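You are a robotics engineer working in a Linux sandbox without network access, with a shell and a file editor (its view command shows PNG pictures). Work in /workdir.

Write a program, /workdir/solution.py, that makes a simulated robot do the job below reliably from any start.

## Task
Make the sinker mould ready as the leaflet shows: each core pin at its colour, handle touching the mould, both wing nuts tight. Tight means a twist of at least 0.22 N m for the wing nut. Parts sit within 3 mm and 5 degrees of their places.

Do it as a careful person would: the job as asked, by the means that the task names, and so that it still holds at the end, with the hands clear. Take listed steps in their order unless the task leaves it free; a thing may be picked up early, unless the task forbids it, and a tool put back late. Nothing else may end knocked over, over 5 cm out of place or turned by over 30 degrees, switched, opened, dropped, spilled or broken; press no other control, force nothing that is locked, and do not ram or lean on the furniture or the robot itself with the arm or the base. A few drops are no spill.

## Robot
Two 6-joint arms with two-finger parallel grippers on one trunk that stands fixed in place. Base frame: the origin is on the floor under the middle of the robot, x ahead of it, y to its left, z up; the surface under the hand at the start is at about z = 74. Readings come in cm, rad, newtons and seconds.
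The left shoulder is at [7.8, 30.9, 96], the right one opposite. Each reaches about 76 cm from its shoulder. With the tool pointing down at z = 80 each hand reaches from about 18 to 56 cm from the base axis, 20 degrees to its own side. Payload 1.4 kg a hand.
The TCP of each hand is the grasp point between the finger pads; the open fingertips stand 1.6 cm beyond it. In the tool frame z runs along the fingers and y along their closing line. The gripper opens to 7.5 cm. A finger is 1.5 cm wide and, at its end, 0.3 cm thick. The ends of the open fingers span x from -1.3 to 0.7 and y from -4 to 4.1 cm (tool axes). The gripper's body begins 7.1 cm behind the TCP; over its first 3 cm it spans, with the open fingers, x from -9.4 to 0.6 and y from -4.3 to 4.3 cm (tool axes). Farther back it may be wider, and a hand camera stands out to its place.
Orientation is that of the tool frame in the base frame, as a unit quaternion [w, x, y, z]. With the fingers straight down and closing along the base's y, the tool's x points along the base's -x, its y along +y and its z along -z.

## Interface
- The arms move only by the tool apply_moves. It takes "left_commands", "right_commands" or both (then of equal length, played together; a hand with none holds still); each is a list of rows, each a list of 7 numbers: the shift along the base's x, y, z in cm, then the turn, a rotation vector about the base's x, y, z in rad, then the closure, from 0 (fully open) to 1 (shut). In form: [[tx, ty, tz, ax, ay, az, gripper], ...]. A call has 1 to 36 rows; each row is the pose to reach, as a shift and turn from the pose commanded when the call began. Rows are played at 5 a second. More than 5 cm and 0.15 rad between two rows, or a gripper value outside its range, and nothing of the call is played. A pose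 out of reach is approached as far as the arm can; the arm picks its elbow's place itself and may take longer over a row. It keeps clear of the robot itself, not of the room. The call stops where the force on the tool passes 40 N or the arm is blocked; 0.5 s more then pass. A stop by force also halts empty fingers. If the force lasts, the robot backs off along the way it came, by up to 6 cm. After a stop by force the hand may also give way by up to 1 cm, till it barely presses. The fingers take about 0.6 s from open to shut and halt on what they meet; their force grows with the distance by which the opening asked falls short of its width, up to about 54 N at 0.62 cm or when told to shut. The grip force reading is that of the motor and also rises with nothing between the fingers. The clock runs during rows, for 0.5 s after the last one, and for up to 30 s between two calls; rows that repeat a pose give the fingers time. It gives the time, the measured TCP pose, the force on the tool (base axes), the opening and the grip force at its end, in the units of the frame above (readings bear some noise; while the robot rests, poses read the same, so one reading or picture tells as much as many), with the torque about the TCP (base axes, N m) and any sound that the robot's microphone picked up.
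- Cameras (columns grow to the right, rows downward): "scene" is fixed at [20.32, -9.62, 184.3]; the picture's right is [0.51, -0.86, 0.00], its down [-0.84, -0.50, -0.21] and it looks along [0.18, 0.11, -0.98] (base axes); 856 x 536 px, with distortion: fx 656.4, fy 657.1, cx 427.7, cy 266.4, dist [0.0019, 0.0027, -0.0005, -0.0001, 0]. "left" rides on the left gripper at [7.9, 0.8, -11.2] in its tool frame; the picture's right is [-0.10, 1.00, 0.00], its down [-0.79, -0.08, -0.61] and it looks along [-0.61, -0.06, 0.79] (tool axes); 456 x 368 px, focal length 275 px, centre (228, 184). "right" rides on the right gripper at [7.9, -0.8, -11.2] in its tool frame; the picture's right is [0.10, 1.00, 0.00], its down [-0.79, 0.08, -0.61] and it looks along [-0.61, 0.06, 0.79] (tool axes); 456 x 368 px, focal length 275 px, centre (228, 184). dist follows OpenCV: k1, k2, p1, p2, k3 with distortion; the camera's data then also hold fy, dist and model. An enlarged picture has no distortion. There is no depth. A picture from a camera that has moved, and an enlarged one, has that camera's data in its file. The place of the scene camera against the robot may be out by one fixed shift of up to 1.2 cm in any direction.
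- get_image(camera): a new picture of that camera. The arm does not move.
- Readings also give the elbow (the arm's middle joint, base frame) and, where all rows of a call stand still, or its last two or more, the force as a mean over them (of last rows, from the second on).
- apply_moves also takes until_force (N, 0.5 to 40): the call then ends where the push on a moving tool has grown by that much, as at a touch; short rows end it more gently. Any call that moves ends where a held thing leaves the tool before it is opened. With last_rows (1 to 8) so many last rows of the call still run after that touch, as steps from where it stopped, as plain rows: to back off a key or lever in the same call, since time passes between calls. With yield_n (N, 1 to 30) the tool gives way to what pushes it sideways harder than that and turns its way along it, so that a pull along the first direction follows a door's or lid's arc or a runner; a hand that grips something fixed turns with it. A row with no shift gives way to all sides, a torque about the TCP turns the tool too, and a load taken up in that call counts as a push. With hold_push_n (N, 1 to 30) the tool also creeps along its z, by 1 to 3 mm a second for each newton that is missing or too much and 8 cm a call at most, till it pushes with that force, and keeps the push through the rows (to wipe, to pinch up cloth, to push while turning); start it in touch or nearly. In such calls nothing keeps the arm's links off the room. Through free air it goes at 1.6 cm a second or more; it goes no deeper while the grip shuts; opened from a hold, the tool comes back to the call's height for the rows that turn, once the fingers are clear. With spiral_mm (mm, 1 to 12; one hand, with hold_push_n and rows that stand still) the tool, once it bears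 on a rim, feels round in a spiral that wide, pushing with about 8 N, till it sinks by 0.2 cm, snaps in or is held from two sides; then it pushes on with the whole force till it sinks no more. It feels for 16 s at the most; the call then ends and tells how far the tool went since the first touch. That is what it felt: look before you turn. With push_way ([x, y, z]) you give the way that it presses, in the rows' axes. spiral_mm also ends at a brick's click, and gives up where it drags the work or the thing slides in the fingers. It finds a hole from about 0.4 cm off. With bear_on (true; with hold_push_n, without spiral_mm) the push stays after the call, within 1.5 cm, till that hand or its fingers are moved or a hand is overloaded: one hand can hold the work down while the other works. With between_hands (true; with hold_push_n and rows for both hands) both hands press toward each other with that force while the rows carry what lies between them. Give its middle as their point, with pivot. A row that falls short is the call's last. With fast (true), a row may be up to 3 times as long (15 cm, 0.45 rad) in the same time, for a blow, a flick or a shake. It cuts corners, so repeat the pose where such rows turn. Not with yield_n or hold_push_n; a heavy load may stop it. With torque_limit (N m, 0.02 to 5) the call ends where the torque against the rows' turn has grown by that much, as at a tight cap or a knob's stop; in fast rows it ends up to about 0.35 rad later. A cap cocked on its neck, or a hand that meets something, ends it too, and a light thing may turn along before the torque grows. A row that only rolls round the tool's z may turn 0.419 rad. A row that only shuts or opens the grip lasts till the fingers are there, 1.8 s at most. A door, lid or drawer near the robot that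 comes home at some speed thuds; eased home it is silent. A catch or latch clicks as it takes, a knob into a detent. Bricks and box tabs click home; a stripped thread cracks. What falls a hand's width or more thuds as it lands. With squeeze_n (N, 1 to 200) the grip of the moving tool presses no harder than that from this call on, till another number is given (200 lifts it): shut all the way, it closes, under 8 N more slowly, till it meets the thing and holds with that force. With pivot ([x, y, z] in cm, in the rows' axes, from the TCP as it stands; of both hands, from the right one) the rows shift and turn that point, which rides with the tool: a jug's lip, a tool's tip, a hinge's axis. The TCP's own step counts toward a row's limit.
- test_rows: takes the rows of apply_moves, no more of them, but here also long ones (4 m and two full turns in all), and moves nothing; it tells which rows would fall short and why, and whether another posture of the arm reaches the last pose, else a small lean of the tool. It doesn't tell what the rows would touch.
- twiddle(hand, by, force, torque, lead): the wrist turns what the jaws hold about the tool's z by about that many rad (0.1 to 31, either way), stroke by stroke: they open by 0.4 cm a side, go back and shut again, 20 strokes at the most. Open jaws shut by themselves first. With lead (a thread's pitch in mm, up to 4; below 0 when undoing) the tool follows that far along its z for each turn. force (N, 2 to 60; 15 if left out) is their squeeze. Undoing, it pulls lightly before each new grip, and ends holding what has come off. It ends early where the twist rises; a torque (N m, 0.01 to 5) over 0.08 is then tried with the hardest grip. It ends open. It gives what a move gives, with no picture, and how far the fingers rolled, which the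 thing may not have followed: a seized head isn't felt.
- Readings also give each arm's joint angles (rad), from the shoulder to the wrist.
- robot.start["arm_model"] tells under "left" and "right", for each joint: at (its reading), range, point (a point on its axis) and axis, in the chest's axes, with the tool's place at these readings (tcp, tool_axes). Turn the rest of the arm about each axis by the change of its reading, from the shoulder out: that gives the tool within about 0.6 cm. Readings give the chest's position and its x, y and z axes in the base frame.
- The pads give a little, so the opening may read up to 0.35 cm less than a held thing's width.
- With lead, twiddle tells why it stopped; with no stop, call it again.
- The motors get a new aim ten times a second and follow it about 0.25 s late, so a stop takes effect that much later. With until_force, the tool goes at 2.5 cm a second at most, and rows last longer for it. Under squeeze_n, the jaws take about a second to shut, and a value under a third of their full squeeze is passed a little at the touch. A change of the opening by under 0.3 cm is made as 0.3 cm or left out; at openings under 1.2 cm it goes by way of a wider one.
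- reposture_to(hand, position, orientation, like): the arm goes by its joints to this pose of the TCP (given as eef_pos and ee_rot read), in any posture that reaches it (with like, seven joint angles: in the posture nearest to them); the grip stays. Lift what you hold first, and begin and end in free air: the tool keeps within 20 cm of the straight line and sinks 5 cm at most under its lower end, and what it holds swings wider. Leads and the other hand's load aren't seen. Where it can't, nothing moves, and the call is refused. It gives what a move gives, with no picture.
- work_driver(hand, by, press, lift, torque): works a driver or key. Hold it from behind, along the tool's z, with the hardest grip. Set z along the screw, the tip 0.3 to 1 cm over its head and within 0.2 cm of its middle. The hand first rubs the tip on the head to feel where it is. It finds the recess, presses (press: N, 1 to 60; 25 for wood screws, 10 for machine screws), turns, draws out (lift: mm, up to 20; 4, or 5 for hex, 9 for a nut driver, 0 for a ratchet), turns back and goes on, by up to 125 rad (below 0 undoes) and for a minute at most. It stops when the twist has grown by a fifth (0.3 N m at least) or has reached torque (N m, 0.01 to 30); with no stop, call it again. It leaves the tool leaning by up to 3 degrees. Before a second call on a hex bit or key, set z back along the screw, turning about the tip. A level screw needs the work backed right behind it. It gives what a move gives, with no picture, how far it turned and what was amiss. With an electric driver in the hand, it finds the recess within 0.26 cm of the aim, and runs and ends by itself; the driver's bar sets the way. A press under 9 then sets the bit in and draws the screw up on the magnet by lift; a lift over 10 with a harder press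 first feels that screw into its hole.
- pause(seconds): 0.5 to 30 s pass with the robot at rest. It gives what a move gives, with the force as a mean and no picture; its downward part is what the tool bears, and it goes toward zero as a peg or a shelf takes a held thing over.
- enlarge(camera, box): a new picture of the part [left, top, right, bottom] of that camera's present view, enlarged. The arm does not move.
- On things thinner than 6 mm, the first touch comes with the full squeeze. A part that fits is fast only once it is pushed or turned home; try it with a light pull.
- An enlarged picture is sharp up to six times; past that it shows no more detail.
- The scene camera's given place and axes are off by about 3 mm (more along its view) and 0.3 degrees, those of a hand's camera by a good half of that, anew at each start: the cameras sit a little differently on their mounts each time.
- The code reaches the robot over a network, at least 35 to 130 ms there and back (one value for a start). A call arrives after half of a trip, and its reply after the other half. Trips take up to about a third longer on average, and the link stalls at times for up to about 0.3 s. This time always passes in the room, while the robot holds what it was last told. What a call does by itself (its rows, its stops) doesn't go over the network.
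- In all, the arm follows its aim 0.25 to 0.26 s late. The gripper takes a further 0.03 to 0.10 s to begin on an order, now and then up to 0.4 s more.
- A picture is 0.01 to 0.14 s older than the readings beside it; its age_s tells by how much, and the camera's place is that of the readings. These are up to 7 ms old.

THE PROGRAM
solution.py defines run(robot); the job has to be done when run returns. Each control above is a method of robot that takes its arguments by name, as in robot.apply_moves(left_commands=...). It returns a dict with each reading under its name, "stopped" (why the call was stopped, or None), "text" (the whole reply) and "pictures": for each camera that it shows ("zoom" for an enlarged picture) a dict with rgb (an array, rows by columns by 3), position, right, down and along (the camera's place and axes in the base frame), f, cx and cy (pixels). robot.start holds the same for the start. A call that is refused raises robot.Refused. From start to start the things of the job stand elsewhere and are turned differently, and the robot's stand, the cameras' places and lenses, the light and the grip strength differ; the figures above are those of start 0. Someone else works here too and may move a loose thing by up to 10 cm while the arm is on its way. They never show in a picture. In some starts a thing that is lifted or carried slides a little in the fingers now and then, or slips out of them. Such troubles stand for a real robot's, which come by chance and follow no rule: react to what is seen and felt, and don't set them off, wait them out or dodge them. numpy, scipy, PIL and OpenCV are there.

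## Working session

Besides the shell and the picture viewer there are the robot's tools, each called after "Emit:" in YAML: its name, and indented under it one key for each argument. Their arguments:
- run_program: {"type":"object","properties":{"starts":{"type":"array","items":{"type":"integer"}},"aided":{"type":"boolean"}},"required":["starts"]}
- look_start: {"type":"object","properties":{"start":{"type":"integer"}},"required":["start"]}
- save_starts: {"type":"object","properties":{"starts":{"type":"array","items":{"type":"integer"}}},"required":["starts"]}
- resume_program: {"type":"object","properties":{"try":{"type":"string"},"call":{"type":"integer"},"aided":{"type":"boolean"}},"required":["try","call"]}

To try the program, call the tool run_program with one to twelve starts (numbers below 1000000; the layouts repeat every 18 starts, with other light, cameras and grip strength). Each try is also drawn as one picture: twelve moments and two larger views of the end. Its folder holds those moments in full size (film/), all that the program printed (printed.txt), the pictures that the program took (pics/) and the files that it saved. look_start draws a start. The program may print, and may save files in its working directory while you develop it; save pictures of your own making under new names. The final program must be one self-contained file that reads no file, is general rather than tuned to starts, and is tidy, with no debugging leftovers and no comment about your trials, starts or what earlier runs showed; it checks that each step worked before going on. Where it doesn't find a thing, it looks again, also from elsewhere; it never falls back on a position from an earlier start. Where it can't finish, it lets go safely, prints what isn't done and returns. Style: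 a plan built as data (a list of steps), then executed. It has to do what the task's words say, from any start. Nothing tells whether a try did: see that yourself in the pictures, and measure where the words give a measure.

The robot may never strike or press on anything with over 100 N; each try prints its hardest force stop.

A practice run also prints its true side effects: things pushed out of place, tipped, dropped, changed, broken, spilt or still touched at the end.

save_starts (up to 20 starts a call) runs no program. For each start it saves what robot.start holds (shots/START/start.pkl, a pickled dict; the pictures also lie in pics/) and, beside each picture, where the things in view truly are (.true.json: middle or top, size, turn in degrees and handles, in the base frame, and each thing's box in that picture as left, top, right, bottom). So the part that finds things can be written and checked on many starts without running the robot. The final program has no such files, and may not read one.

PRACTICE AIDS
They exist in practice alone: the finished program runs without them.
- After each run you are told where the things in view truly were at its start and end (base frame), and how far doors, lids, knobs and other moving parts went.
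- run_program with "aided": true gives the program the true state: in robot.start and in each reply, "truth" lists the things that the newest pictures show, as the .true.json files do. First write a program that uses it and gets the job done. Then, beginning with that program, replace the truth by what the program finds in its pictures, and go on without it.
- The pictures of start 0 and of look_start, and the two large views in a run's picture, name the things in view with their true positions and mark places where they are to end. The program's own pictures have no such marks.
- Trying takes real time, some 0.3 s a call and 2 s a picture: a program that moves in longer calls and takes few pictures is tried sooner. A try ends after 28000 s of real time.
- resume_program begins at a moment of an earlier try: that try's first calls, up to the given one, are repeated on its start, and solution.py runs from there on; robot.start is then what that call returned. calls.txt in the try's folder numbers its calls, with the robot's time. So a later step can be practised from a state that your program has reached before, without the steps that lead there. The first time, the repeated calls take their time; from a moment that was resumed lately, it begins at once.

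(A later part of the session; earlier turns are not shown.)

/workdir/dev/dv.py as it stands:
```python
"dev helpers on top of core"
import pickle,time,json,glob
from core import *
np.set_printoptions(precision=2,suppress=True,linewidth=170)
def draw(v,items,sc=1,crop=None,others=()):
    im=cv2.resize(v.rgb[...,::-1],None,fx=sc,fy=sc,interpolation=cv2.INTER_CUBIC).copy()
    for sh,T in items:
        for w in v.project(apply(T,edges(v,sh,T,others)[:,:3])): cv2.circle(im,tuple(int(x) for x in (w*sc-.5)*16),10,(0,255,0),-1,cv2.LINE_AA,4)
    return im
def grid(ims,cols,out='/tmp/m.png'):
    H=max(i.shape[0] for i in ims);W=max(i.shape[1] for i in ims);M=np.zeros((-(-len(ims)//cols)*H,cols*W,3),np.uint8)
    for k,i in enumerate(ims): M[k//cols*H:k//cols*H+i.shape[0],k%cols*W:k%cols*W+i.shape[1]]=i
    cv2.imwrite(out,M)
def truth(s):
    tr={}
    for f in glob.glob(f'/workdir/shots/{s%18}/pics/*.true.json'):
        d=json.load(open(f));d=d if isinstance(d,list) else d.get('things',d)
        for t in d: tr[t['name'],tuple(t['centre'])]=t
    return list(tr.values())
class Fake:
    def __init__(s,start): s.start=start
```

```bash
cd /workdir/dev; cat p95_job.py p93_slide.py
```

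```text
# ---------------------------------------------------------------- the job

# A step: the part that it is about, if any, that part's seat in the mould's frame, the method that gets it there,
# and the titles of the earlier steps whose parts it covers.
Step = namedtuple('Step', 'title part seat method covers', defaults=[()])

# How a part goes in: the heights over its seat at which it enters, is surely in, and may be let go;
# then the height from which it is lowered, and the tolerances there across (cm) and in its turn (degrees).
Entry = namedtuple('Entry', 'meets caught releases approach')
ENTRIES = {'dowel': Entry(1.6, 0.95, [0.8], (0.35, 0.05, 1.5)),
           'top': Entry(STUD_TOP, STUD_TOP - 0.8, [0.2, 0.7, 1.2, 1.8, 2.4], (0.5, 0.06, (1, 1, 0.3))),
           'washer': Entry(1.9, 1.25, [1.0], (0.35, 0.06, 2)),
           'nut': Entry(0.8, 0.2, [0.0], (0.35, 0.06, 2))}
GONE = np.full(6, 99.0)


class Job(Slider):
    """Carries out steps, and keeps track of which of them hold."""

    def __init__(self, robot):
        super().__init__(robot)
        self.plan, self.done = [], {}

    # The methods of the steps.

    def draw_mould(self, step):
        """Slides the mould to where the arms work well, as far as the table before it is free."""
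        way = min(self.lanes(self.mould, self.mould.T[0, 3] - HANDY).values())
        if way > 2.5:
            self.slide_to(self.mould, self.mould.T @ frame(-way * EY), self.pull)
        self.done[step.title] = self.mould

    def draw_board(self, step):
        """Slides the clamp board nearer while the top lies on it beyond the arms' reach."""
        board = self.clamp_board
        for top in 2 * self.loose('top'):
            if self.rides_on(top, board) and not self.hold_for(top, top.T, top.T):
                for thing, way in self.lanes(board, 6).items():
                    if way < 6 and thing in self.parts:
                        self.move_aside(thing)
                self.slide_to(board, board.T @ frame(-min(self.lanes(board, 6).values()) * EY), self.pull)
        self.done[step.title] = board

    def put_back(self, step, fixture):
        if not self.slide_to(fixture, self.origins[fixture.name] @ frame(-1.5 * EY), self.shove):
            raise Trouble('the %s would not slide back' % fixture.name)
        self.done[step.title] = fixture

    def return_mould(self, step):
        self.put_back(step, self.mould)

    def return_board(self, step):
        self.put_back(step, self.clamp_board)

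    def hold_for(self, part, pose, goal, firm=False):
        """A move that grips a part in a pose and lets go of it at a goal, or None."""
        return best_move(list(self.arms.values()), part.kind, pose, lambda held: [(goal, 0)], self.obstacles(part), firm=firm)

    def bring(self, step, rises):
        """Takes up the step's part. Gives the arm, the seat as the part is turned, and the height and opening at which to let go."""
        alike = SPINS if step.part == 'nut' else KINDS[step.part].alike
        move = self.fetch(step.part, [(self.mould.T @ shifted(step.seat, rise * EZ) @ turn, rise - rises[0]) for rise in rises for turn in alike])
        goal = inv(self.mould.T) @ move.goal
        return move.arm, frame(step.seat[:3, 3], goal), goal[2, 3] - step.seat[2, 3], move.release

    def hover(self, arm, goal):
        self.travel(arm, self.mould.T @ goal @ inv(self.held))

    def put_on(self, step):
        """Lets a part down into its hole or over its studs."""
        entry = ENTRIES[step.part]
        arm, seat, rise, opening = self.bring(step, entry.releases)
        self.hover(arm, shifted(seat, (entry.meets + 2.5) * EZ))
        point = seat[:3, 3] * (1, 1, 0) + EZ * (0 if step.part == 'dowel' else STUD_TOP)
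        self.engage(arm, shifted(seat, entry.meets * EZ), point, entry.meets - entry.caught, entry.approach)
        if step.part == 'top':
            self.sink(arm, shifted(seat, rise * EZ))
        if step.part == 'nut':
            seat = flat(*seat[:3, 3], yaw_of(self.placed(arm)))
        self.leave(arm, step, seat, opening)

    def lay_in(self, step):
        """Lays a pin in its groove and slides it in."""
        arm, seat, _, opening = self.bring(step, [0.0])
        self.hover(arm, shifted(seat, 2.5 * EZ))
        for _ in range(4):
            self.align(arm, shifted(seat, -0.4 * EY), seat[:3, 3] * (1, 0, 0), 0.45, 0.05, (2, 2, 0.6))
            arm.feel(2)
            arm.feel(1.5, 1.5)
            self.watch(arm, seat[:3, 3])
            miss = gap(self.placed(arm), seat)
            if abs(miss[0]) < 0.15 and miss[2] < 0.25:
                self.slide_in(arm, seat)
                return self.leave(arm, step, seat, opening)
        raise Trouble('the %s would not lie in its groove' % step.part)

    def slide_in(self, arm, seat):
        """Pushes the pin in the hand along its groove till its handle touches the mould."""
        for force in (3, 4, 6):
            arm.push(self.mould.T[:3, :3] @ vec(0, force, -1))
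            self.watch(arm, seat[:3, 3])
            if self.placed(arm)[1, 3] > seat[1, 3] - 0.1:
                return

    def tighten(self, step):
        nut = self.done[step.covers[-1]]
        self.screw_down(nut, self.mould.T @ step.seat)
        self.done[step.title] = nut

    def leave(self, arm, step, seat, opening):
        """Lets go of the step's part on its seat."""
        part = self.holding
        self.let_go(arm, opening)
        part.put(self.mould, self.mould.T @ seat, spread_of(0.03, 0.5))
        part.home, self.done[step.title] = True, part

    # Checks and repairs.

    def miss(self, arm, part):
        """How far a part is off its seat, as a nudge in the mould's axes, seen from where the arm last looked.

        It is GONE if the part does not show where it should, and None if too little of that place shows."""
        view, others = self.close_up(arm, part)
        if part.name == 'dowel' and any(other.name == 'top' for other in self.done.values()):
            end = apply(part.T, [0.25 * spin[:3, 0] + 1.4 * EZ * np.sign(part.T[2, 2]) for spin in SPINS])
            if not view.inside(view.project(end)).all() or arm.gripper()[0].blocks(arm.tool(), view.camera[:3, 3], end, 0.2).any():
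                return None
            return np.zeros(6) if paint_at(view, end) else GONE
        if len(edges(view, part.shape, part.T, others)) < (350 if part.name == 'top' else 45):
            return None
        if part.name == 'nut':
            return np.zeros(6) if self.read_nut(arm, part) and part.local[2, 3] < STUD_TOP - 0.5 else GONE
        leeway = spread_of((0.04, 0.4, 0.08) if part.kind.name == 'pin' else (0.04, 0.04, 0.4), 4, self.mould.T)
        spread = leeway + self.mould.doubt(arm, part.middle())
        seen = max((sight(view, others, part.shape, part.T, spread, reach) for reach in (0, 0.6)), key=lambda s: s.quality * s.count)
        return turned_by(self.mould.T).T @ gap(seen.T, part.T) if seen.quality > (0.45 if part.name == 'washer' else 0.6) else GONE

    def inspect(self, part):
        """The part's miss, looked at again from other sides while it seems to be off its seat."""
        misses = []
        for bearing in (None, 0, 30, -30):
            if bearing is not None:
                self.go_and_see(part.middle(), 30 if part.name == 'top' else 20, bearing)
            miss = self.miss(self.active, part) if self.active else None
            if miss is not None:
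                if seated(part, miss):
                    return miss
                misses.append(miss)
        return min(misses, key=norm, default=np.zeros(6))

    def ease_down(self, arm, seat):
        """Levels the top in the hand over the pins' handles, and lowers it."""
        arm.payload = KINDS['top'].mass
        for _ in range(2):
            arm.line_to(self.mould.T @ shifted(seat, vec(0, 0.2, 1.3)) @ inv(self.held), 0.25, free=False)
            self.watch(arm, seat[:3, 3])
        self.sink(arm, shifted(seat, 0.2 * EZ))

    def regrip(self, part, miss, rise, method):
        """Grips a part that is off its seat, and brings it to so high over that by a method. Tells whether an arm could."""
        seat, pose = part.local, nudge(part.T, turned_by(self.mould.T) @ miss)
        move = self.hold_for(part, pose, shifted(part.T, rise * EZ), firm=True)
        if move:
            part.put(self.mould, pose, spread_of((0.04, 0.15, 0.08), 1, self.mould.T))
            try:
                self.grasp(part, move)
                method(move.arm, seat)
                self.let_go(move.arm, move.release)
            except Trouble:
                self.recover()
            part.put(self.mould, self.mould.T @ seat, spread_of(0.03, 0.5))
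            self.look(move.arm)
        return move is not None

    def mend(self, part, miss, attempt):
        """Brings a pin or the top home if it is just short of its seat. Tells whether that was tried."""
        if part.name == 'top' and norm(miss[:2]) < 0.4 and miss[2] < 2:
            if attempt > 1 or not self.regrip(part, miss, 0.2, self.ease_down):
                self.look(self.press(vec(np.clip(-300 * miss[4], -6, 6), np.clip(30 * miss[3], -1.7, 1.7), TOP_THICK)))
            return True
        short = part.kind.name == 'pin' and max(abs(miss[0]), abs(miss[2])) < 0.2 and abs(miss[1]) < 1.5
        return short and self.regrip(part, miss * (0, 1, 0, 0, 0, 0), 0, self.slide_in)

    def sits(self, part):
        """Whether the part is on its seat, after some mending if it needs that and is not clamped."""
        miss = self.inspect(part)
        for attempt in range(0 if any(step.method is Job.tighten and step.title in self.done for step in self.plan) else 5):
            if not seated(part, miss) and self.mend(part, miss, attempt):
                miss = self.inspect(part)
        return seated(part, miss / 2)

    def review(self, titles):
        """Makes sure that the parts of these steps are on their seats, and finds those that are not."""
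        astray = []
        if self.active and titles:
            self.look(self.active)
        for part, title in {self.done[title]: title for title in titles}.items():
            if not self.sits(part):
                self.undo(part)
                self.refind(part)
                astray.append(title)
        if astray:
            raise Trouble('not as it should be: ' + '; '.join(astray))

    def undo(self, part):
        """Counts the steps about this part as not done."""
        self.done = {title: other for title, other in self.done.items() if other is not part}
        part.home, self.mould.closed = False, self.mould.closed and part.name != 'top'

    def move_aside(self, part):
        """Moves a part to a free piece of the table. Tells whether an arm could."""
        kind, arms = part.kind, list(self.arms.values())
        for rest, spot in itertools.product(kind.rests, self.free_spots(part)):
            move = best_move(arms, kind, part.T, functools.partial(set_downs, kind, rest, spot, part.T), self.obstacles(part))
            if move:
                self.undo(part)
                self.pick(part, move)
                self.set_down(move.arm, move.goal, move.release, at_rest(kind, rest, move.goal, spot))
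                return True
        return False

    def uncover(self, step):
        """Takes off what has been put over a step's seat."""
        for later in reversed(self.plan):
            if later.title in self.done and step.title in later.covers:
                part = self.done[later.title]
                if part.name == 'nut' and part.local[2, 3] < 2.3:
                    raise Trouble('the nut over it is screwed on')
                self.uncover(later)
                if not self.move_aside(part):
                    raise Trouble('the %s over it cannot be taken off' % part.name)

    def clear_mould(self, step):
        """Takes off what has fallen on the mould, unless it is the very part that the step needs."""
        over = apply(self.mould.T, [(x, y, z) for x in range(-12, 13) for y in range(-4, 3) for z in (0.5, 1.9)])
        for part in [part for part in self.parts if not part.home]:
            if self.loose(step.part) != [part] and part.shape.distances(part.T, over).min() < 0.4:
                self.move_aside(part)

    # The run.

    def carry_out(self, plan):
        """Does the first step that does not hold, till all do or one keeps failing. One that fits no part is then passed over."""
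        self.plan, troubles = plan, Counter()
        while True:
            step = next((step for step in plan if step.title not in self.done and (step.part or troubles[step.title] < 2)), None)
            try:
                if step is None:
                    return self.review([step.title for step in plan if step.part not in (None, 'dowel')])
                if troubles[step.title] in (2, 4):
                    self.check_fixtures(self.fixtures)
                self.clear_mould(step)
                self.uncover(step)
                self.review(step.covers)
                step.method(self, step)
                self.review([step.title, *step.covers] if step.part else [])
                self.mould.closed |= step.part == 'top'
            except Trouble as trouble:
                title = step.title if step else 'last look'
                print('%s: %s' % (title, trouble))
                troubles[title] += 1
                self.recover()
                if troubles[title] > 6:
                    return


def seated(part, miss):
    if part.kind.name == 'pin':
        return miss[1] > -0.14 and norm(miss[:3]) < 0.22 and norm(miss[[3, 5]]) < rad(2.5)
    shift, tilt = {'top': (0.14, 2), 'washer': (0.4, 12)}.get(part.name, (0.2, 4))
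    return norm(miss[:3]) < shift and norm(miss[3:5]) < rad(tilt)


def make_plan(colours):
    """The leaflet's steps, for the colours of the labels from left to right."""
    dowels = [Step(side + ' dowel in its hole', 'dowel', frame(HOLES[side] - 0.2 * EZ), Job.put_on) for side in SIDE]
    pins = [Step('%s pin in groove %d' % (colour, i + 1), colour + ' pin', frame((GROOVES[i], -2.8, 0), turn_between(EZ, EY)), Job.lay_in)
            for i, colour in enumerate(colours)]
    top = [Step('top on the mould', 'top', frame(), Job.put_on, [step.title for step in dowels + pins])]
    washers = [Step(side + ' washer on its stud', 'washer', frame(STUDS[side] + 1.6 * EZ), Job.put_on, [top[0].title])
               for side in SIDE]
    nuts = [Step(side + ' nut on its stud', 'nut', frame(STUDS[side] + 2.5 * EZ), Job.put_on, [washer.title])
            for side, washer in zip(SIDE, washers)]
    tight = [Step(side + ' nut tight', 'nut', frame(STUDS[side] + 1.8 * EZ), Job.tighten, [*nut.covers, nut.title])
             for side, nut in zip(SIDE, nuts)]
    near = [Step('mould within reach for the ' + parts, None, None, Job.draw_mould) for parts in ('dowels', 'pins')]
    return [near[0], *dowels, near[1], *pins,
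            Step('top within reach', None, None, Job.draw_board), *top, Step('clamp board in its place', None, None, Job.return_board),
            *washers, *nuts, *tight, Step('mould in its place', None, None, Job.return_mould)]


def run(robot):
    job, plan = Job(robot), None
    for _ in range(2):
        try:
            plan = plan or make_plan(job.take_stock())
        except Trouble as trouble:
            print('looking over the bench: %s' % trouble)
            job.recover()
    if plan:
        job.carry_out(plan)
    for arm in job.arms.values():
        with contextlib.suppress(Trouble):
            job.park(arm)
    undone = [step.title for step in plan if step.title not in job.done] if plan else ['the whole job']
    print('Not done: ' + '; '.join(undone) if undone else 'The mould is ready.')
# ---------------------------------------------------------------- sliding the fixtures

HANDY = 46.0  # How far ahead of the robot the mould is easy to work on.
HANDLES = {'mould': [stud + (STUD_TOP - 0.7) * EZ for stud in STUDS.values()], 'clamp board': WASHER_PEGS[1:]}
FRONTS = {'mould': [vec(x, -2.8, -1.0) for x in (-11.4, 11.4)], 'clamp board': [vec(x, -8.5, 0.6) for x in (-10, 10)]}
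FOOTING = 12.0  # The radius at which the table's friction holds a fixture against turning.


class Slider(Fitter):
    """Slides a fixture over the table, one end at a time."""

    def lanes(self, fixture, most):
        """For each thing on the table, how far, up to so much, the fixture can come toward the robot without nearing it."""
        low, high = fixture.shape.points.min(0), fixture.shape.points.max(0)
        rim = np.array([(x, low[1] + y, low[2] + 0.5) for x in np.linspace(low[0] - 1, high[0] + 1, 21) for y in (0, 4, 8)])
        lanes = {}
        for thing in (thing for thing in (*self.fixtures, *self.parts) if thing is not fixture):
            rooms = [thing.shape.distances(thing.T, apply(fixture.T, rim - way * EY)).min() for way in np.arange(0, most + 1)]
            lanes[thing] = min([most] + [way - 1 for way, room in enumerate(rooms) if room < min(1.0, rooms[0] - 0.1)])
        return lanes

    def stance(self, point, depth, way, width, leans):
        """The arm and the tool frame that best bring the fingertips to a point, and along a way from there."""
        frames = [tool_for(point, spin[:3, 1], rad(lean), depth) for spin in SPINS for lean in leans]
        options = [(max(strain(arm, shifted(T, by)) for by in (0 * way, way, 2 * EZ)), arm, T) for arm in self.arms.values() for T in frames]
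        for cost, arm, T in sorted(options, key=lambda option: option[0]):
            if cost < math.inf and clearance(T, width, self.obstacles()) > 0.2:
                return arm, T
        raise Trouble('neither arm can get at it')

    def approach(self, arm, fixture, T, width):
        """Brings the tool to a frame at the fixture from above."""
        pose, arm.closure = inv(fixture.T) @ T, 1 - width / JAWS
        self.travel(arm, shifted(T, 4.5 * EZ))
        if fixture not in self.look(arm):
            raise Trouble('it is not where it was')
        arm.line_to(shifted(fixture.T @ pose, 0.2 * EZ), 0.7)
        arm.settle(fixture.T @ pose, (0, 0, 1), 0.25, 0.18, 3)

    def pull(self, fixture, handle, way):
        """Takes a stud or a peg between the fingers and draws it along."""
        arm, T = self.stance(apply(fixture.T, handle), 0.6, way, 4.4, range(0, 51, 5))
        self.approach(arm, fixture, T, 4.4)
        arm.grip(0)
        if not 0.4 < arm.width < 2.5:
            raise Trouble('the fingers missed their hold')
        self.drag(arm, fixture, handle, way, 0.0)
        self.let_go(arm, 4.4)

    def shove(self, fixture, front, way):
        """Pushes a point of the front along with the shut fingers, leaning so that their sloping edge stands upright."""
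        ahead, point = fixture.T[:3, 1], apply(fixture.T, front)
        arm, T = self.stance(point - 1.6 * ahead, 0.3, way + ahead, 0, (35, 40))
        self.approach(arm, fixture, T, 0)
        self.drag(arm, fixture, front, way, ahead @ (apply(fixture.T, front) - apply(arm.tool(), (FINGER[0, 1], 0, FINGER[0, 0]))))
        arm.line_to(shifted(arm.tool(), -ahead), 0.5, free=False)
        arm.line_to(shifted(arm.tool(), 5 * EZ), 0.8, free=False)
        arm.resync()

    def drag(self, arm, fixture, point, way, play):
        """Moves the hand that bears on a point of the fixture after so much play, and reckons how the fixture follows."""
        start, lever = shifted(arm.tool(), play * unit(way)), fixture.T[:3, :3] @ (point * (1, 1, 0))
        with contextlib.suppress(Stopped):
            arm.haul(way + play * unit(way))
        moved = gap(arm.tool(), start)[:3] * (1, 1, 0)
        turn = np.cross(lever, moved) / (FOOTING ** 2 + lever @ lever)
        fixture.forget(nudge(fixture.T, np.r_[moved + lever - rot(turn) @ lever, turn]), vec(0.8, 0.8, rad(4)))

    def slide_to(self, fixture, goal, method):
        """Pulls or shoves a fixture till it is about level with a goal frame. Tells whether it is."""
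        for part in self.parts:
            if part.anchor is fixture and not part.home and not self.rides_on(part, fixture):
                part.put(self.pin_board, part.T, part.spread)
        points, way = (HANDLES[fixture.name], -goal[:3, 1]) if method == self.pull else (FRONTS[fixture.name], goal[:3, 1])
        least, idle = math.inf, 0
        while idle < 3:
            left = [way @ (apply(goal, point) - apply(fixture.T, point)) for point in points]
            if max(left) < 1.2:
                return True
            least, idle = min(least, sum(left)), idle + (sum(left) > least - 0.7)
            try:
                method(fixture, points[np.argmax(left)], way * min(max(left), max(left) - min(left) + 6))
            except Trouble as trouble:
                print('sliding the %s: %s' % (fixture.name, trouble))
                self.recover()
            self.check_fixtures([fixture])
        return False

    def rides_on(self, part, fixture):
        under = part.middle() * (1, 1, 0) + (TABLE + 0.5) * EZ
        return fixture.shape.distances(fixture.T, under[None])[0] < 0
```

```bash
cd /workdir/dev; ls /workdir/runs/057_start155/*.pkl | tail -12; W=220 N=60 ./L 057_start155 945 1000
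```

```text
/workdir/runs/057_start155/ck577.pkl
/workdir/runs/057_start155/ck652.pkl
/workdir/runs/057_start155/ck715.pkl
/workdir/runs/057_start155/ck770.pkl
/workdir/runs/057_start155/ck874.pkl
/workdir/runs/057_start155/ck928.pkl
/workdir/runs/057_start155/ck950.pkl
/workdir/runs/057_start155/ck960.pkl
/workdir/runs/057_start155/ck986.pkl
/workdir/runs/057_start155/ck993.pkl
/workdir/runs/057_start155/rec.pkl
/workdir/runs/057_start155/start.pkl
[946 812s] < pick w 2.17 held [-0.02  0.01  1.01] vs plan [-0.02  0.01  0.01 -0.   -0.01 -0.  ] 
[948 814s]   ! apply_moves heard: thud
[950 815s] DROPPED washer 0.37 [ 44.04 -23.44  86.93] [19.04 -4.47  9.93]
[950 815s] CHECKPOINT dropped
[950 815s] right washer on its stud: the held thing left the tool
[960 821s] recognise [ 44.05 -23.42  85.92] -> ('washer', array([ 42.46, -20.2 ,  74.24]), 1, -12) cpu 0.6
[960 821s] < refind None 
[960 821s] < recover None 
[960 821s] CHECKPOINT before right washer on its stud
[961 821s] < miss top None [([0.15, 0.09, 0.7], 0, 0)] 
[963 824s] < miss top [0.05 0.01 0.06][ 0.3 -0.1 -0.2] [([0.15, 0.09, 0.7], 0, 0)] 
[963 835s] < plan_route washer [ 42.5 -20.2  74.2] tilt 1 yaw -12 right cost 2.4 lean 8 w 2.2 open 4.6 rel 3.6 goal lean 0 goal lean 7 stop None cpu 3
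[972 842s] recognise [ 42.47 -20.2   74.24] -> ('washer', array([ 42.48, -20.1 ,  74.17]), 3, -4) cpu 0.7
[972 842s] < refind None 
[972 842s] X pick Astray('the washer is not where it was')
[972 842s] right washer on its stud: the washer is not where it was
[976 844s] < recover None 
[986 851s] < check_fixtures [46.76 -4.06] -84.8 [([44.0, -5.4, 77.1], -86.0)] 
[986 851s] CHECKPOINT before right washer on its stud
[987 854s] < miss top None [([0.15, 0.09, 0.7], 0, 0)] 
[989 856s] < miss top [0.   0.01 0.04][ 0.4  0.  -0.2] [([0.15, 0.09, 0.7], 0, 0)] 
[989 1123s] X plan_route Trouble('neither arm can bring the washer to its place')
[989 1123s] right washer on its stud: neither arm can bring the washer to its place
[993 1131s] < recover None 
[993 1131s] CHECKPOINT before right washer on its stud
[994 1132s] < miss top [0.   0.02 0.04][ 0.4 -0.  -0.2] [([0.15, 0.09, 0.7], 0, 0)] 
[994 1415s] X plan_route Trouble('neither arm can bring the washer to its place')
[994 1415s] right washer on its stud: neither arm can bring the washer to its place
[998 1424s] < recover None 
```

```bash
cd /workdir/dev; W=220 N=40 ./L 057_start158 850 880; W=220 N=40 ./L 057_start166 1205 1280 | grep -v -E "MOVE|SETTLE" | tail -30
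```

```text
[851 785s]   ! apply_moves heard: thud
[853 786s] DROPPED washer 0.65 [ 48.01 -21.52  86.97] [16.85 -1.45  9.97]
[853 786s] CHECKPOINT dropped
[853 786s] right washer on its stud: the held thing left the tool
[863 793s] recognise [ 47.87 -21.5   85.9 ] -> ('washer', array([ 47.94, -21.22,  74.16]), 4, 1) cpu 0.8
[863 793s] < refind None 
[863 793s] < recover None 
[863 793s] CHECKPOINT before right washer on its stud
[864 793s] < miss top None [([0.13, 0.1, 0.7], 0, 0)] 
[866 796s] < miss top [0.06 0.03 0.02][-0.5 -0.1 -0.2] [([0.13, 0.1, 0.7], 0, 0)] 
[866 1132s] X plan_route Trouble('neither arm can bring the washer to its place')
[866 1132s] right washer on its stud: neither arm can bring the washer to its place
[870 1141s] < recover None 
[876 1147s] < check_fixtures [47.96 -4.64] -84.9 [([45.6, -4.6, 77.1], -84.0)] 
[876 1147s] CHECKPOINT before right washer on its stud
[877 1147s] < miss top None [([0.13, 0.1, 0.7], 0, 0)] 
[879 1150s] < miss top [0.07 0.02 0.03][-0.4 -0.1 -0.3] [([0.13, 0.1, 0.7], 0, 0)] 
[879 1495s] X plan_route Trouble('neither arm can bring the washer to its place')
[879 1495s] right washer on its stud: neither arm can bring the washer to its place
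[1208 1053s] < pick w 2.13 held [0.29 0.01 1.22] vs plan [ 0.14  0.01  0.08 -0.   -0.01  0.  ] 
[1212 1059s] DROPPED washer 0.87 [46.68  1.74 87.1 ] [-6.77  0.24 10.1 ]
[1212 1059s] CHECKPOINT dropped
[1212 1059s] left washer on its stud: the held thing left the tool
[1222 1068s] recognise [46.87  1.88 85.87] -> ('washer', array([46.6 ,  1.99, 78.56]), 2, -1) cpu 0.8
[1222 1068s] < refind None 
[1222 1068s] < recover None 
[1222 1068s] CHECKPOINT before left washer on its stud
[1222 1403s] < move_aside False cpu 123
[1223 1412s] < miss top None [([-0.05, 0.12, 0.7], 0, 0)] 
[1225 1414s] < miss top [-0.02  0.02  0.06][ 0.3 -0.2 -0.3] [([-0.05, 0.12, 0.7], 0, 0)] 
[1225 1417s] < plan_route washer [ 48.8 -33.3  76.1] tilt 0 yaw -92 right cost 1.3 lean 24 w 2.2 open 4.6 rel 3.6 goal lean 0 goal lean 24 stop None 
[1242 1430s] < pick w 2.18 held [0.17 0.01 1.15] vs plan [ 0.01  0.01  0.01  0.   -0.01 -0.01] 
[1259 1445s] < align [-11.51  -0.56   4.01] z-axis [ 0. -0.  1.] F [-4.  -3.5 -0.9] [([-11.58, -0.59, 4.0], 0, 225)] 
[1265 1458s] < engage [-11.33  -0.73   2.66] z-axis [-0.01  0.01  1.  ] F [-0.2 -1.   3.4] [([-11.35, -0.76, 2.6], 1, 225)] 
[1271 1462s] < miss washer [-0.03 -0.04 -0.11][-0.1 -0.5  0. ] [([-11.45, -0.77, 1.6], 0, 225)] 
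[1271 1462s] < miss top None [([-0.05, 0.12, 0.7], 0, 0)] 
[1273 1464s] < miss top [-0.    0.02  0.07][ 0.4  0.  -0.2] [([-0.05, 0.12, 0.7], 0, 0)] 
[1273 1464s] CHECKPOINT before right washer on its stud
[1274 1466s] < miss top [-0.    0.02  0.06][ 0.4  0.1 -0.2] [([-0.05, 0.12, 0.7], 0, 0)] 
[1274 1857s] X plan_route Trouble('neither arm can bring the washer to its place')
[1274 1857s] right washer on its stud: neither arm can bring the washer to its place
[1278 1866s] < recover None 
[1278 1866s] CHECKPOINT before right washer on its stud
[1279 1867s] < miss top [0.   0.03 0.1 ][ 0.7 -0.1 -0.2] [([-0.05, 0.12, 0.7], 0, 0)] 
[1279 2230s] X plan_route Trouble('neither arm can bring the washer to its place')
[1279 2230s] right washer on its stud: neither arm can bring the washer to its place
```

```bash
cd /workdir/dev; sed -n 958,975p /workdir/runs/057_start155/calls.txt | cut -c1-200; cat pc.py; cat rp.py; cat t39.py; cat ck.py
```

```text
958 1103.0 s apply_moves
959 1103.0 s get_image
960 1103.1 s enlarge
961 1103.5 s get_image
962 1106.5 s apply_moves
963 1106.6 s get_image
964 1114.1 s apply_moves
965 1114.1 s get_image
966 1114.2 s enlarge
967 1117.3 s apply_moves
968 1117.3 s get_image
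969 1117.5 s enlarge
970 1120.5 s apply_moves
971 1120.6 s get_image
972 1120.7 s enlarge
973 1121.9 s apply_moves
974 1123.0 s apply_moves
975 1125.2 s apply_moves
"pc.py run cols call... : montage of the pictures taken at (or just before) these calls"
import glob,cv2,sys,os
from dv import grid
d=sorted(glob.glob(f"/workdir/runs/{sys.argv[1]}*"))[0];calls=open(d+'/calls.txt').read().split('\n')
P=sorted((f for f in glob.glob(d+'/pics/*.png') if '/000_' not in f),key=lambda f:int(os.path.basename(f).split('_')[0]))
idx=[i+1 for i,l in enumerate(calls) if 'get_image' in l or 'enlarge' in l][-len(P):];ims=[]
for c in sys.argv[3:]:
    if c[0]=='o':im=cv2.imread(sorted(f for f in glob.glob(d+'/ov/*.jpg') if int(os.path.basename(f)[:4])<=int(c[1:]))[-1])[:,-456:].copy()
    else:
        k=max(i for i,x in enumerate(idx) if x<=int(c));im=cv2.imread(P[k]);cv2.putText(im,str(idx[k]),(3,15),0,.5,(0,255,255),1)
    ims.append(im)
grid(ims,int(sys.argv[2]))
"replay: R=Replay(run); ns=R.code() (that run's code); R.go(ns,from_call,to_call). Pictures and replies are the recorded ones."
import glob,os,json,pickle,cv2,numpy as np,tempfile
class End(BaseException):pass
def pic(f):
    d=json.load(open(f[:-4]+'.json'));d['rgb']=cv2.imread(f)[...,::-1].copy();return d
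class Replay:
    class Refused(Exception):pass
    def __init__(s,run):
        s.d=glob.glob(f'/workdir/runs/{run}*')[0];s.rec=pickle.load(open(s.d+'/rec.pkl','rb'))
        P=sorted((f for f in glob.glob(s.d+'/pics/*.png') if '/000_' not in f),key=lambda f:int(os.path.basename(f).split('_')[0]))
        s.files=dict(zip([i for i,r in enumerate(s.rec) if r[0] in('get_image','enlarge')],P));s.i=0;s.end=len(s.rec)
        for n in('apply_moves','get_image','enlarge','reposture_to','pause','twiddle'):setattr(s,n,lambda n=n,**k:s.call(n,k))
    def call(s,n,k):
        if s.i>=s.end or s.rec[s.i][0]!=n:print('replay ends at',s.i,n);raise End
        r=dict(s.rec[s.i][2],text='')
        if s.i in s.files:r['pictures']={k['camera'] if n=='get_image' else 'zoom':pic(s.files[s.i])}
        s.i+=1;return r
    def code(s,f=None):
        os.chdir(tempfile.mkdtemp());ns={'__name__':'__main__'}
        t=open(f or s.d+'/solution.py').read();exec(t,ns);return ns
    def go(s,ns,a=0,b=None):
        s.i=a;s.end=b or len(s.rec);n=int(s.d.split('start')[1]);f=s.d+'/start.pkl'
        s.start=pickle.load(open(f if os.path.exists(f) else f'/workdir/shots/{n}/start.pkl','rb'))
        if a:s.start=dict(s.start,time_s=1.);open('/workdir/dev/resume.txt','w').write(f'{os.path.basename(s.d)}/ck{a}.pkl')
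        if s.rec[0][2].get('truth'):s.start['truth']=s.rec[max(a-1,0)][2]['truth']
        import __main__;__main__.__dict__.update({k:v for k,v in ns.items() if isinstance(v,type)})
        try:ns['run'](s)
        except End:pass
"observe: quality and plain outline share, for true and for displaced poses"
import sys,re,rp,builtins,numpy as np
def one(run,a,b):
    R=rp.Replay(run);ns=R.code();g=type('G',(),ns);B=ns['Bench'];obs=B.observe;sight=ns['_sight'];sp=ns['spread_of']
    def outlined(view,others,shape,T,s):
        E=ns['edges'](view,shape,T,others)
        if not len(E):return 0
        o,st=ns['seek'](view,view.project(ns['apply'](T,E[:,:3])),E[:,3:5],0*E[:,5:10],3)
        return float(np.mean((abs(o)<1.5)&(st>s)))
    def observe(s,arm,part,reach=0.7):
        V=[];cu=s.close_up
        s.close_up=lambda *x:(V.append(cu(*x)),V[-1])[1]
        T0,S0=part.T,part.spread+part.anchor.doubt(arm,part.middle())
        ok=obs(s,arm,part,reach);del s.close_up
        view,others=V[0];out=[]
        d=part.shape.radius*0.3+1.9
        for k,off in enumerate([np.zeros(3)]+[view.camera[:3,:2]@np.array(v) for v in((d,0),(-d,0),(0,-d))]):
            T=ns['shifted'](T0,off);seen=sight(view,others,part.shape,T,S0,reach)
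            if seen.quality<0.75:
                w=sight(view,others,part.shape,T,S0+sp(0.4,2),reach+0.7);seen=w if w.quality>seen.quality+0.12 else seen
            same=k and np.linalg.norm(seen.T[:3,3]-part.T[:3,3])<0.8
            out.append('     same     ' if same else f'{seen.quality:.2f} {outlined(view,others,part.shape,seen.T,4):.2f} {outlined(view,others,part.shape,seen.T,8):.2f} n{seen.count:<3}')
        builtins.print(run[-3:],R.i,part.name[:8].ljust(8),int(ok),' | '.join(out),flush=True)
        return ok
    B.observe=observe
    R.go(ns,a,b)
for x in sys.argv[1:]:
    run,a,b=x.split(',');one(run,int(a),int(b))
"ck.get(run,call) -> Job from a checkpoint, with the current core.py"
import glob,pickle,os,tempfile,__main__
os.chdir(tempfile.mkdtemp())
exec(open('/workdir/dev/core.py').read(),__main__.__dict__);exec(open('/workdir/dev/common.py').read(),__main__.__dict__)
class Fake:
    start=None
    class Refused(Exception):pass
def get(run,call):return __main__.load(Fake(),__main__.Job,glob.glob(f'/workdir/runs/{run}*')[0]+f'/ck{call}.pkl')
```

```bash
cd /workdir/dev; cat p30_vision.py
```

```text
# ---------------------------------------------------------------- model-based vision

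# What an edge looks like from outside to inside, over the channels red, green, blue, yellowness, colourfulness.
ANY, BRIGHT, DARK = np.zeros(5), vec(0.6, 0.6, 0.6, 0, 0), vec(-0.6, -0.6, -0.6, 0, 0)
BRASS, GREY, COLOUR = vec(0, 0, 0, 1, 0), vec(0, 0, 0.5, -1, -0.5), vec(0, 0, 0, 0, 1)


class Solid:
    """A convex piece. With a look, its outline counts as an edge of the shape."""

    def __init__(self, points, look=None):
        self.points, self.look = np.asarray(points, float), look
        self.planes = np.unique(np.round(ConvexHull(self.points).equations, 4), axis=0)
        self.middle = (self.points.max(0) + self.points.min(0)) / 2
        self.radius = np.linalg.norm(self.points - self.middle, axis=1).max()

    def blocks(self, eye, ray, far, grow):
        """Which of the rays from the eye enter the piece before they are `far` long."""
        to = self.middle - eye
        hit = to @ to - (ray @ to) ** 2 < (self.radius + abs(grow)) ** 2
        if hit.any():
            rate = ray[hit] @ self.planes[:, :3].T
            t = (grow - self.planes[:, 3] - self.planes[:, :3] @ eye) / np.where(abs(rate) < 1e-9, 1e-9, rate)
            enter, leave = np.where(rate < 0, t, -1e9).max(1), np.where(rate >= 0, t, 1e9).min(1)
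            hit[hit] = (enter < leave) & (enter < far[hit]) & (leave > 0)
        return hit

    def distance(self, P):
        """A lower bound of the points' distances from the piece, below 0 inside it."""
        return (P @ self.planes[:, :3].T + self.planes[:, 3]).max(-1)


def box(x, y, z, look=None):
    return Solid([(a, b, c) for a in x for b in y for c in z], look)


def turned(profile, at=(0, 0, 0), axis=EZ, look=None, n=32):
    """A body of revolution from (height, radius) pairs."""
    R = turn_between(EZ, axis)
    angles = np.arange(n) * 2 * math.pi / n
    return Solid([at + R @ vec(r * math.cos(a), r * math.sin(a), h) for h, r in profile for a in angles], look)


def line(a, b, faces, inward=(0, 0, 0), look=ANY, weight=1.0, step=0.3):
    """Edge samples as rows: point, tangent, the normals of two faces, the inward side, look, weight."""
    a, b = np.array(a, float), np.array(b, float)
    n = max(2, round(norm(b - a) / step))
    return [np.r_[a + (b - a) * (i + 0.5) / n, unit(b - a), faces[0], faces[-1], inward, look, weight] for i in range(n)]


def ring(middle, r, look=ANY, weight=1.0, n=20, normal=EZ):
    """Edge samples round a level circle."""
    outs = [vec(math.cos(a), math.sin(a), 0) for a in (np.arange(n) + 0.5) * 2 * math.pi / n]
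    return [np.r_[middle + r * out, np.cross(EZ, out), normal, normal, -r * out, look, weight] for out in outs]


class Shape:
    """A rigid thing: convex pieces, and edges marked on them."""

    def __init__(self, solids, marks=()):
        self.solids, self.marks = solids, np.array(marks).reshape(-1, 21)
        self.points = np.vstack([s.points for s in solids])
        self.radius = np.linalg.norm(self.points, axis=1).max()

    def blocks(self, T, eye, P, grow):
        ray = (P - eye) @ T[:3, :3]
        far, eye = np.linalg.norm(ray, axis=1), apply(inv(T), eye)
        return np.any([s.blocks(eye, ray / far[:, None], far - 0.05, grow) for s in self.solids], axis=0)

    def distances(self, T, P, limit=2.0):
        """The points' distances from the shape, up to a limit."""
        P, result = apply(inv(T), P), np.full(len(P), limit)
        for s in self.solids:
            near = ((P - s.middle) ** 2).sum(1) < (s.radius + limit) ** 2
            if near.any():
                result[near] = np.minimum(result[near], s.distance(P[near]))
        return result


class View:
    """A picture, with the camera's frame in whatever frame the fit is made."""

    def __init__(self, picture, camera):
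        self.rgb, self.f, self.centre = picture['rgb'], picture['f'], vec(picture['cx'], picture['cy'])
        self.camera = camera
        self.size = vec(*self.rgb.shape[1::-1])
        c = cv2.GaussianBlur(self.rgb.astype(np.float32), (0, 0), 0.8)
        r, g, b = cv2.split(c)
        wood = float(np.clip(np.median((g[::8, ::8] + 1) / (b[::8, ::8] + 1)), 1.3, 2.0))
        self.channels = [r, g, b, 1.5 * (g - wood * b), np.maximum(np.maximum(r, g), b) - np.minimum(np.minimum(r, g), b)]

    def moved(self, camera):
        other = copy.copy(self)
        other.camera = camera
        return other

    def project(self, P):
        X = apply(inv(self.camera), P)
        return self.centre + self.f * X[..., :2] / np.maximum(X[..., 2:], 0.1)

    def ray(self, pixel):
        pixel = np.asarray(pixel, float)
        return np.concatenate([(pixel - self.centre) / self.f, np.ones(pixel.shape[:-1] + (1,))], -1) @ self.camera[:3, :3].T

    def on_level(self, pixel, z):
        ray, eye = self.ray(pixel), self.camera[:3, 3]
        return eye + ray * (z - eye[2]) / np.minimum(ray[..., 2:], -1e-3)

    def inside(self, pixel, margin=3):
        return ((pixel > margin) & (pixel < self.size - margin)).all(-1)

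    def feature(self, look):
        return sum(float(w) * c for w, c in zip(look, self.channels))

    def sample(self, pixel):
        """The channels at an array (a, b, 2) of picture points."""
        at = (pixel - 0.5).astype(np.float32)
        return np.stack([cv2.remap(c, at, None, cv2.INTER_LINEAR, borderMode=cv2.BORDER_REPLICATE) for c in self.channels], -1)


def outline(view, solid, T, spacing=4.0):
    """Points on a convex piece's outline, with the picture's inward normals there."""
    u = view.project(apply(T, solid.points))
    hull = cv2.convexHull(u.astype(np.float32), returnPoints=False).ravel()
    hull = np.r_[hull, hull[0]]
    side = np.diff(u[hull], axis=0)
    run = np.r_[0, np.cumsum(np.linalg.norm(side, axis=1) + 1e-9)]
    count = int(np.clip(run[-1] / spacing, 12, 140))
    s = (np.arange(count) + 0.5) * run[-1] / count
    i = np.searchsorted(run, s) - 1
    t = ((s - run[i]) / (run[i + 1] - run[i]))[:, None]
    return solid.points[hull[i]] * (1 - t) + solid.points[hull[i + 1]] * t, unit(side[i])[:, ::-1] * (-1, 1)


def edges(view, shape, T, others=()):
    """The shape's edge points that show: in its own frame, with picture normals, looks and weights."""
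    eye = view.camera[:3, 3]
    own_eye = apply(inv(T), eye)
    found = [np.zeros((0, 11))]
    if len(shape.marks):
        M = shape.marks
        back = unit(own_eye - M[:, :3])
        M = M[np.maximum((back * M[:, 6:9]).sum(1), (back * M[:, 9:12]).sum(1)) > 0.12]
        M = M[~shape.blocks(T, eye, apply(T, M[:, :3]), -0.06)]
        u, along, inward = (view.project(apply(T, M[:, :3] + 0.01 * d)) for d in (0, M[:, 3:6], M[:, 12:15]))
        n = unit(along - u)[:, ::-1] * (1, -1)
        found.append(np.c_[M[:, :3], n * np.where((n * (inward - u)).sum(1) < 0, -1, 1)[:, None], M[:, 15:]])
    for solid in shape.solids:
        if solid.look is not None:
            P, n = outline(view, solid, T)
            free = np.ones(len(P), bool)
            for other in shape.solids:
                if other is not solid:
                    far = np.linalg.norm(P - own_eye, axis=1) + (1e3 if other.look is solid.look else 0.05)
                    free &= ~other.blocks(own_eye, unit(P - own_eye), far, 0.02)
            found.append(np.c_[P, n, np.tile(solid.look, (len(P), 1)), np.ones(len(P))][free])
    E = np.vstack(found)
    E = E[view.inside(view.project(apply(T, E[:, :3])))]
    for other, frame_of_other in others:
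        E = E[~other.blocks(frame_of_other, eye, apply(T, E[:, :3]), 0.07)]
    return E


def contrast(slope, look):
    """How strongly the slopes (point, step, channel) show edges of the points' looks."""
    signed = np.maximum((slope * look[:, None]).sum(-1), 0)
    return np.where(look.any(1)[:, None], signed, np.linalg.norm(slope[..., :3], axis=-1))


def seek(view, u, n, look, reach):
    """For each edge point, the offset along its normal to the best edge within reach, and that edge's strength."""
    step = max(0.5, reach / 12)
    k = np.arange(-reach - 2 * step, reach + 2.01 * step, step)
    along = n[:, ::-1] * (1, -1)
    profile = sum(view.sample(u[:, None] + k[None, :, None] * n[:, None] + j * along[:, None]) for j in (-1.5, 0, 1.5)) / 3
    m = contrast(profile[:, 2:] - profile[:, :-2], look) / math.sqrt(2 * step)
    k = k[2:-2]
    a, b, c = m[:, :-2], m[:, 1:-1], m[:, 2:]
    score = (b > a) * (b >= c) * b * np.exp(-0.5 * (k / (0.7 * reach)) ** 2)
    best = np.arange(len(u)), score.argmax(1)
    a, b, c = a[best], b[best], c[best]
    return k[best[1]] + step * np.clip(0.5 * (a - c) / np.minimum(a - 2 * b + c, -1e-6), -0.5, 0.5), b * (score[best] > 0)


def outlined(view, shape, T, others):
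    """The share of the shape's edge points that lie on an edge of any look, as those of a shiny thing may."""
    E = edges(view, shape, T, others)
    offset, strength = seek(view, view.project(apply(T, E[:, :3])), E[:, 3:5], 0 * E[:, 5:10], 3)
    return np.mean((abs(offset) < 1.5) & (strength > 4))


def motion(view, T, E):
    """How far each edge point moves along its normal, in pixels, for a nudge of T."""
    P = apply(T, E[:, :3])
    X = apply(inv(view.camera), P)
    g = np.c_[E[:, 3:5], -(E[:, 3:5] * X[:, :2]).sum(1) / X[:, 2]] * (view.f / X[:, 2:]) @ view.camera[:3, :3].T
    return np.c_[g, np.cross(P - T[:3, 3], g)]


Fit = namedtuple('Fit', 'T quality count information pull')


def fit(views, shape, T, spread, others=(), reaches=(8, 5, 3, 2, 2), start=None, bloom=0.01):
    """Fits the shape's pose to the views. spread is the covariance of the nudge from T that is thought likely,
    and bloom the pixels by which the shape may look too large or too small all round.

    quality is the share of the edge points that found an edge where they belong; information and pull are the
    normal equations of the pictures alone, for a nudge of the fitted pose."""
    prior, expected = np.linalg.inv(spread), T
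    T = T if start is None else start
    for reach in reaches:
        seen = []
        for view in views:
            E = edges(view, shape, T, others)
            if len(E):
                u = view.project(apply(T, E[:, :3]))
                offset, strength = seek(view, u, E[:, 3:5], E[:, 5:10], reach)
                seen.append((view, E, u + offset[:, None] * E[:, 3:5], strength))
        if not seen:
            return Fit(expected, 0.0, 0, np.zeros((6, 6)), np.zeros(6))
        strength = np.concatenate([s[3] for s in seen])
        weight = np.concatenate([s[1][:, 10] for s in seen])
        outward = np.concatenate([((m - view.project(T[:3, 3])) * E[:, 3:5]).sum(1) for view, E, m, _ in seen])
        outward = outward / max(abs(outward).max(), 1)
        for _ in range(4):
            r = np.concatenate([((m - view.project(apply(T, E[:, :3]))) * E[:, 3:5]).sum(1) for view, E, m, _ in seen])
            J = np.vstack([motion(view, T, E) for view, E, _, _ in seen])
            w = weight * np.minimum(strength / 12, 1) / (1 + (r / (0.35 * reach)) ** 2) ** 2 * min(1, 150 / len(r))
            K = np.c_[J, bloom * np.ones(len(r)), 10 * bloom * outward, r]
            N = K.T @ (K * w[:, None])
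            N = N - N[:, 6:8] @ np.linalg.solve(N[6:8, 6:8] + np.eye(2), N[6:8])
            H, g = N[:6, :6], N[:6, 8]
            step = np.linalg.solve(H + prior, g + prior @ gap(expected, T))
            T, g = nudge(T, step), g - H @ step
    good = (abs(r) < 0.5 * reaches[-1]) & (strength > 4)
    return Fit(T, float(weight @ good / weight.sum()), int(good.sum()), H, g)


def spread_of(shift, turn, R=np.eye(3)):
    """Covariance of a nudge from its standard deviations (cm, degrees) along the axes R."""
    S = np.zeros((6, 6))
    S[:3, :3] = R[:3, :3] @ np.diag(np.ones(3) * np.square(shift)) @ R[:3, :3].T
    S[3:, 3:] = R[:3, :3] @ np.diag(np.ones(3) * np.square(np.radians(turn))) @ R[:3, :3].T
    return S


def slide(view, shape, T, reach, others=(), step=1.0):
    """The pose, shifted across the view by up to reach pixels, at which the shape's edges match best, and a score."""
    E = edges(view, shape, T, others)
    if len(E) < 8:
        return T, 0.0
    E = E[np.linspace(0, len(E) - 1, min(len(E), 120)).astype(int)]
    u = view.project(apply(T, E[:, :3]))
    k = np.arange(-reach, reach + 0.01, step)
    grid = np.stack(np.meshgrid(k, k), -1).reshape(-1, 2)
    at, across = u[:, None] + grid, E[:, None, 3:5] * max(1.0, 0.75 * step)
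    score = E[:, 10] @ np.minimum(contrast(view.sample(at + across) - view.sample(at - across), E[:, 5:10]), 30) / E[:, 10].sum()
    best = (score * (1 - 0.1 * (grid ** 2).sum(1) / reach ** 2)).argmax()
    depth = apply(inv(view.camera), apply(T, E[:, :3]))[:, 2].mean()
    return nudge(T, np.r_[view.camera[:3, :2] @ grid[best] * depth / view.f, 0, 0, 0]), float(score[best])
```

```bash
cd /workdir/dev; ./r pc.py 057_start155 4 960 965 966 972; cp /tmp/m.png /tmp/m1.png; ./r pc.py 057_start160 4 246 249 250 256; cp /tmp/m.png /tmp/m2.png;  ./r pc.py 057_start165 4 227 230 231 237; cp /tmp/m.png /tmp/m3.png; python -c "
import cv2,numpy as np
I=[cv2.imread(f'/tmp/m{i}.png') for i in (1,2,3)];w=max(i.shape[1] for i in I)
cv2.imwrite('/tmp/m.png',np.vstack([np.pad(i,((0,0),(0,w-i.shape[1]),(0,0))) for i in I]))"; W=220 N=20 ./L 057_start160 235 258;  W=220 N=20 ./L 057_start165 205 240
```

```text
[235 349s]   ! apply_moves heard: thud
[237 350s] DROPPED dowel 0.04 [55.42 -1.91 86.47] [3.85 9.55 9.47]
[237 350s] CHECKPOINT dropped
[237 350s] right dowel in its hole: the held thing left the tool
[247 360s] recognise [55.83 -1.71 84.72] -> ('dowel', array([54.08, -2.8 , 74.45]), 91, 124) cpu 3.1
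[247 360s] < refind None cpu 3
[247 360s] < recover None cpu 3
[247 360s] CHECKPOINT before right dowel in its hole
[247 375s] < plan_route dowel [54.1 -2.8 74.4] tilt 91 yaw 124 right cost 10.0 lean 42 w 1.0 open 3.4 rel 2.4 goal lean 0 goal lean 47 stop None cpu 9
[256 389s] recognise [54.09 -2.79 74.45] -> ('dowel', array([54.07, -2.76, 74.47]), 90, 124) cpu 2.9
[256 389s] < refind None 
[256 389s] X pick Astray('the dowel is not where it was')
[256 389s] right dowel in its hole: the dowel is not where it was
[206 319s] DROPPED dowel 0.75 [49.73 -9.99 85.87] [3.94 3.86 8.87]
[206 319s] CHECKPOINT dropped
[206 319s] right dowel in its hole: the held thing left the tool
[216 327s] recognise [ 50.15 -10.42  84.19] -> None cpu 2.6
[228 346s] recognise [ 52.93 -10.84  73.95] -> ('dowel', array([ 52.71, -10.85,  74.45]), 91, 87) cpu 3.2
[228 346s] < refind None cpu 6
[228 346s] < recover None cpu 6
[228 346s] CHECKPOINT before right dowel in its hole
[228 372s] < plan_route dowel [ 52.7 -10.9  74.5] tilt 91 yaw 87 right cost 8.6 lean 46 w 1.0 open 3.4 rel 2.4 goal lean 0 goal lean 43 stop None cpu 12
[237 384s] recognise [ 52.68 -10.9   74.45] -> ('dowel', array([ 52.7 , -10.84,  74.47]), 90, 87) cpu 3.0
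[237 384s] < refind None 
[237 384s] X pick Astray('the dowel is not where it was')
[237 384s] right dowel in its hole: the dowel is not where it was
```

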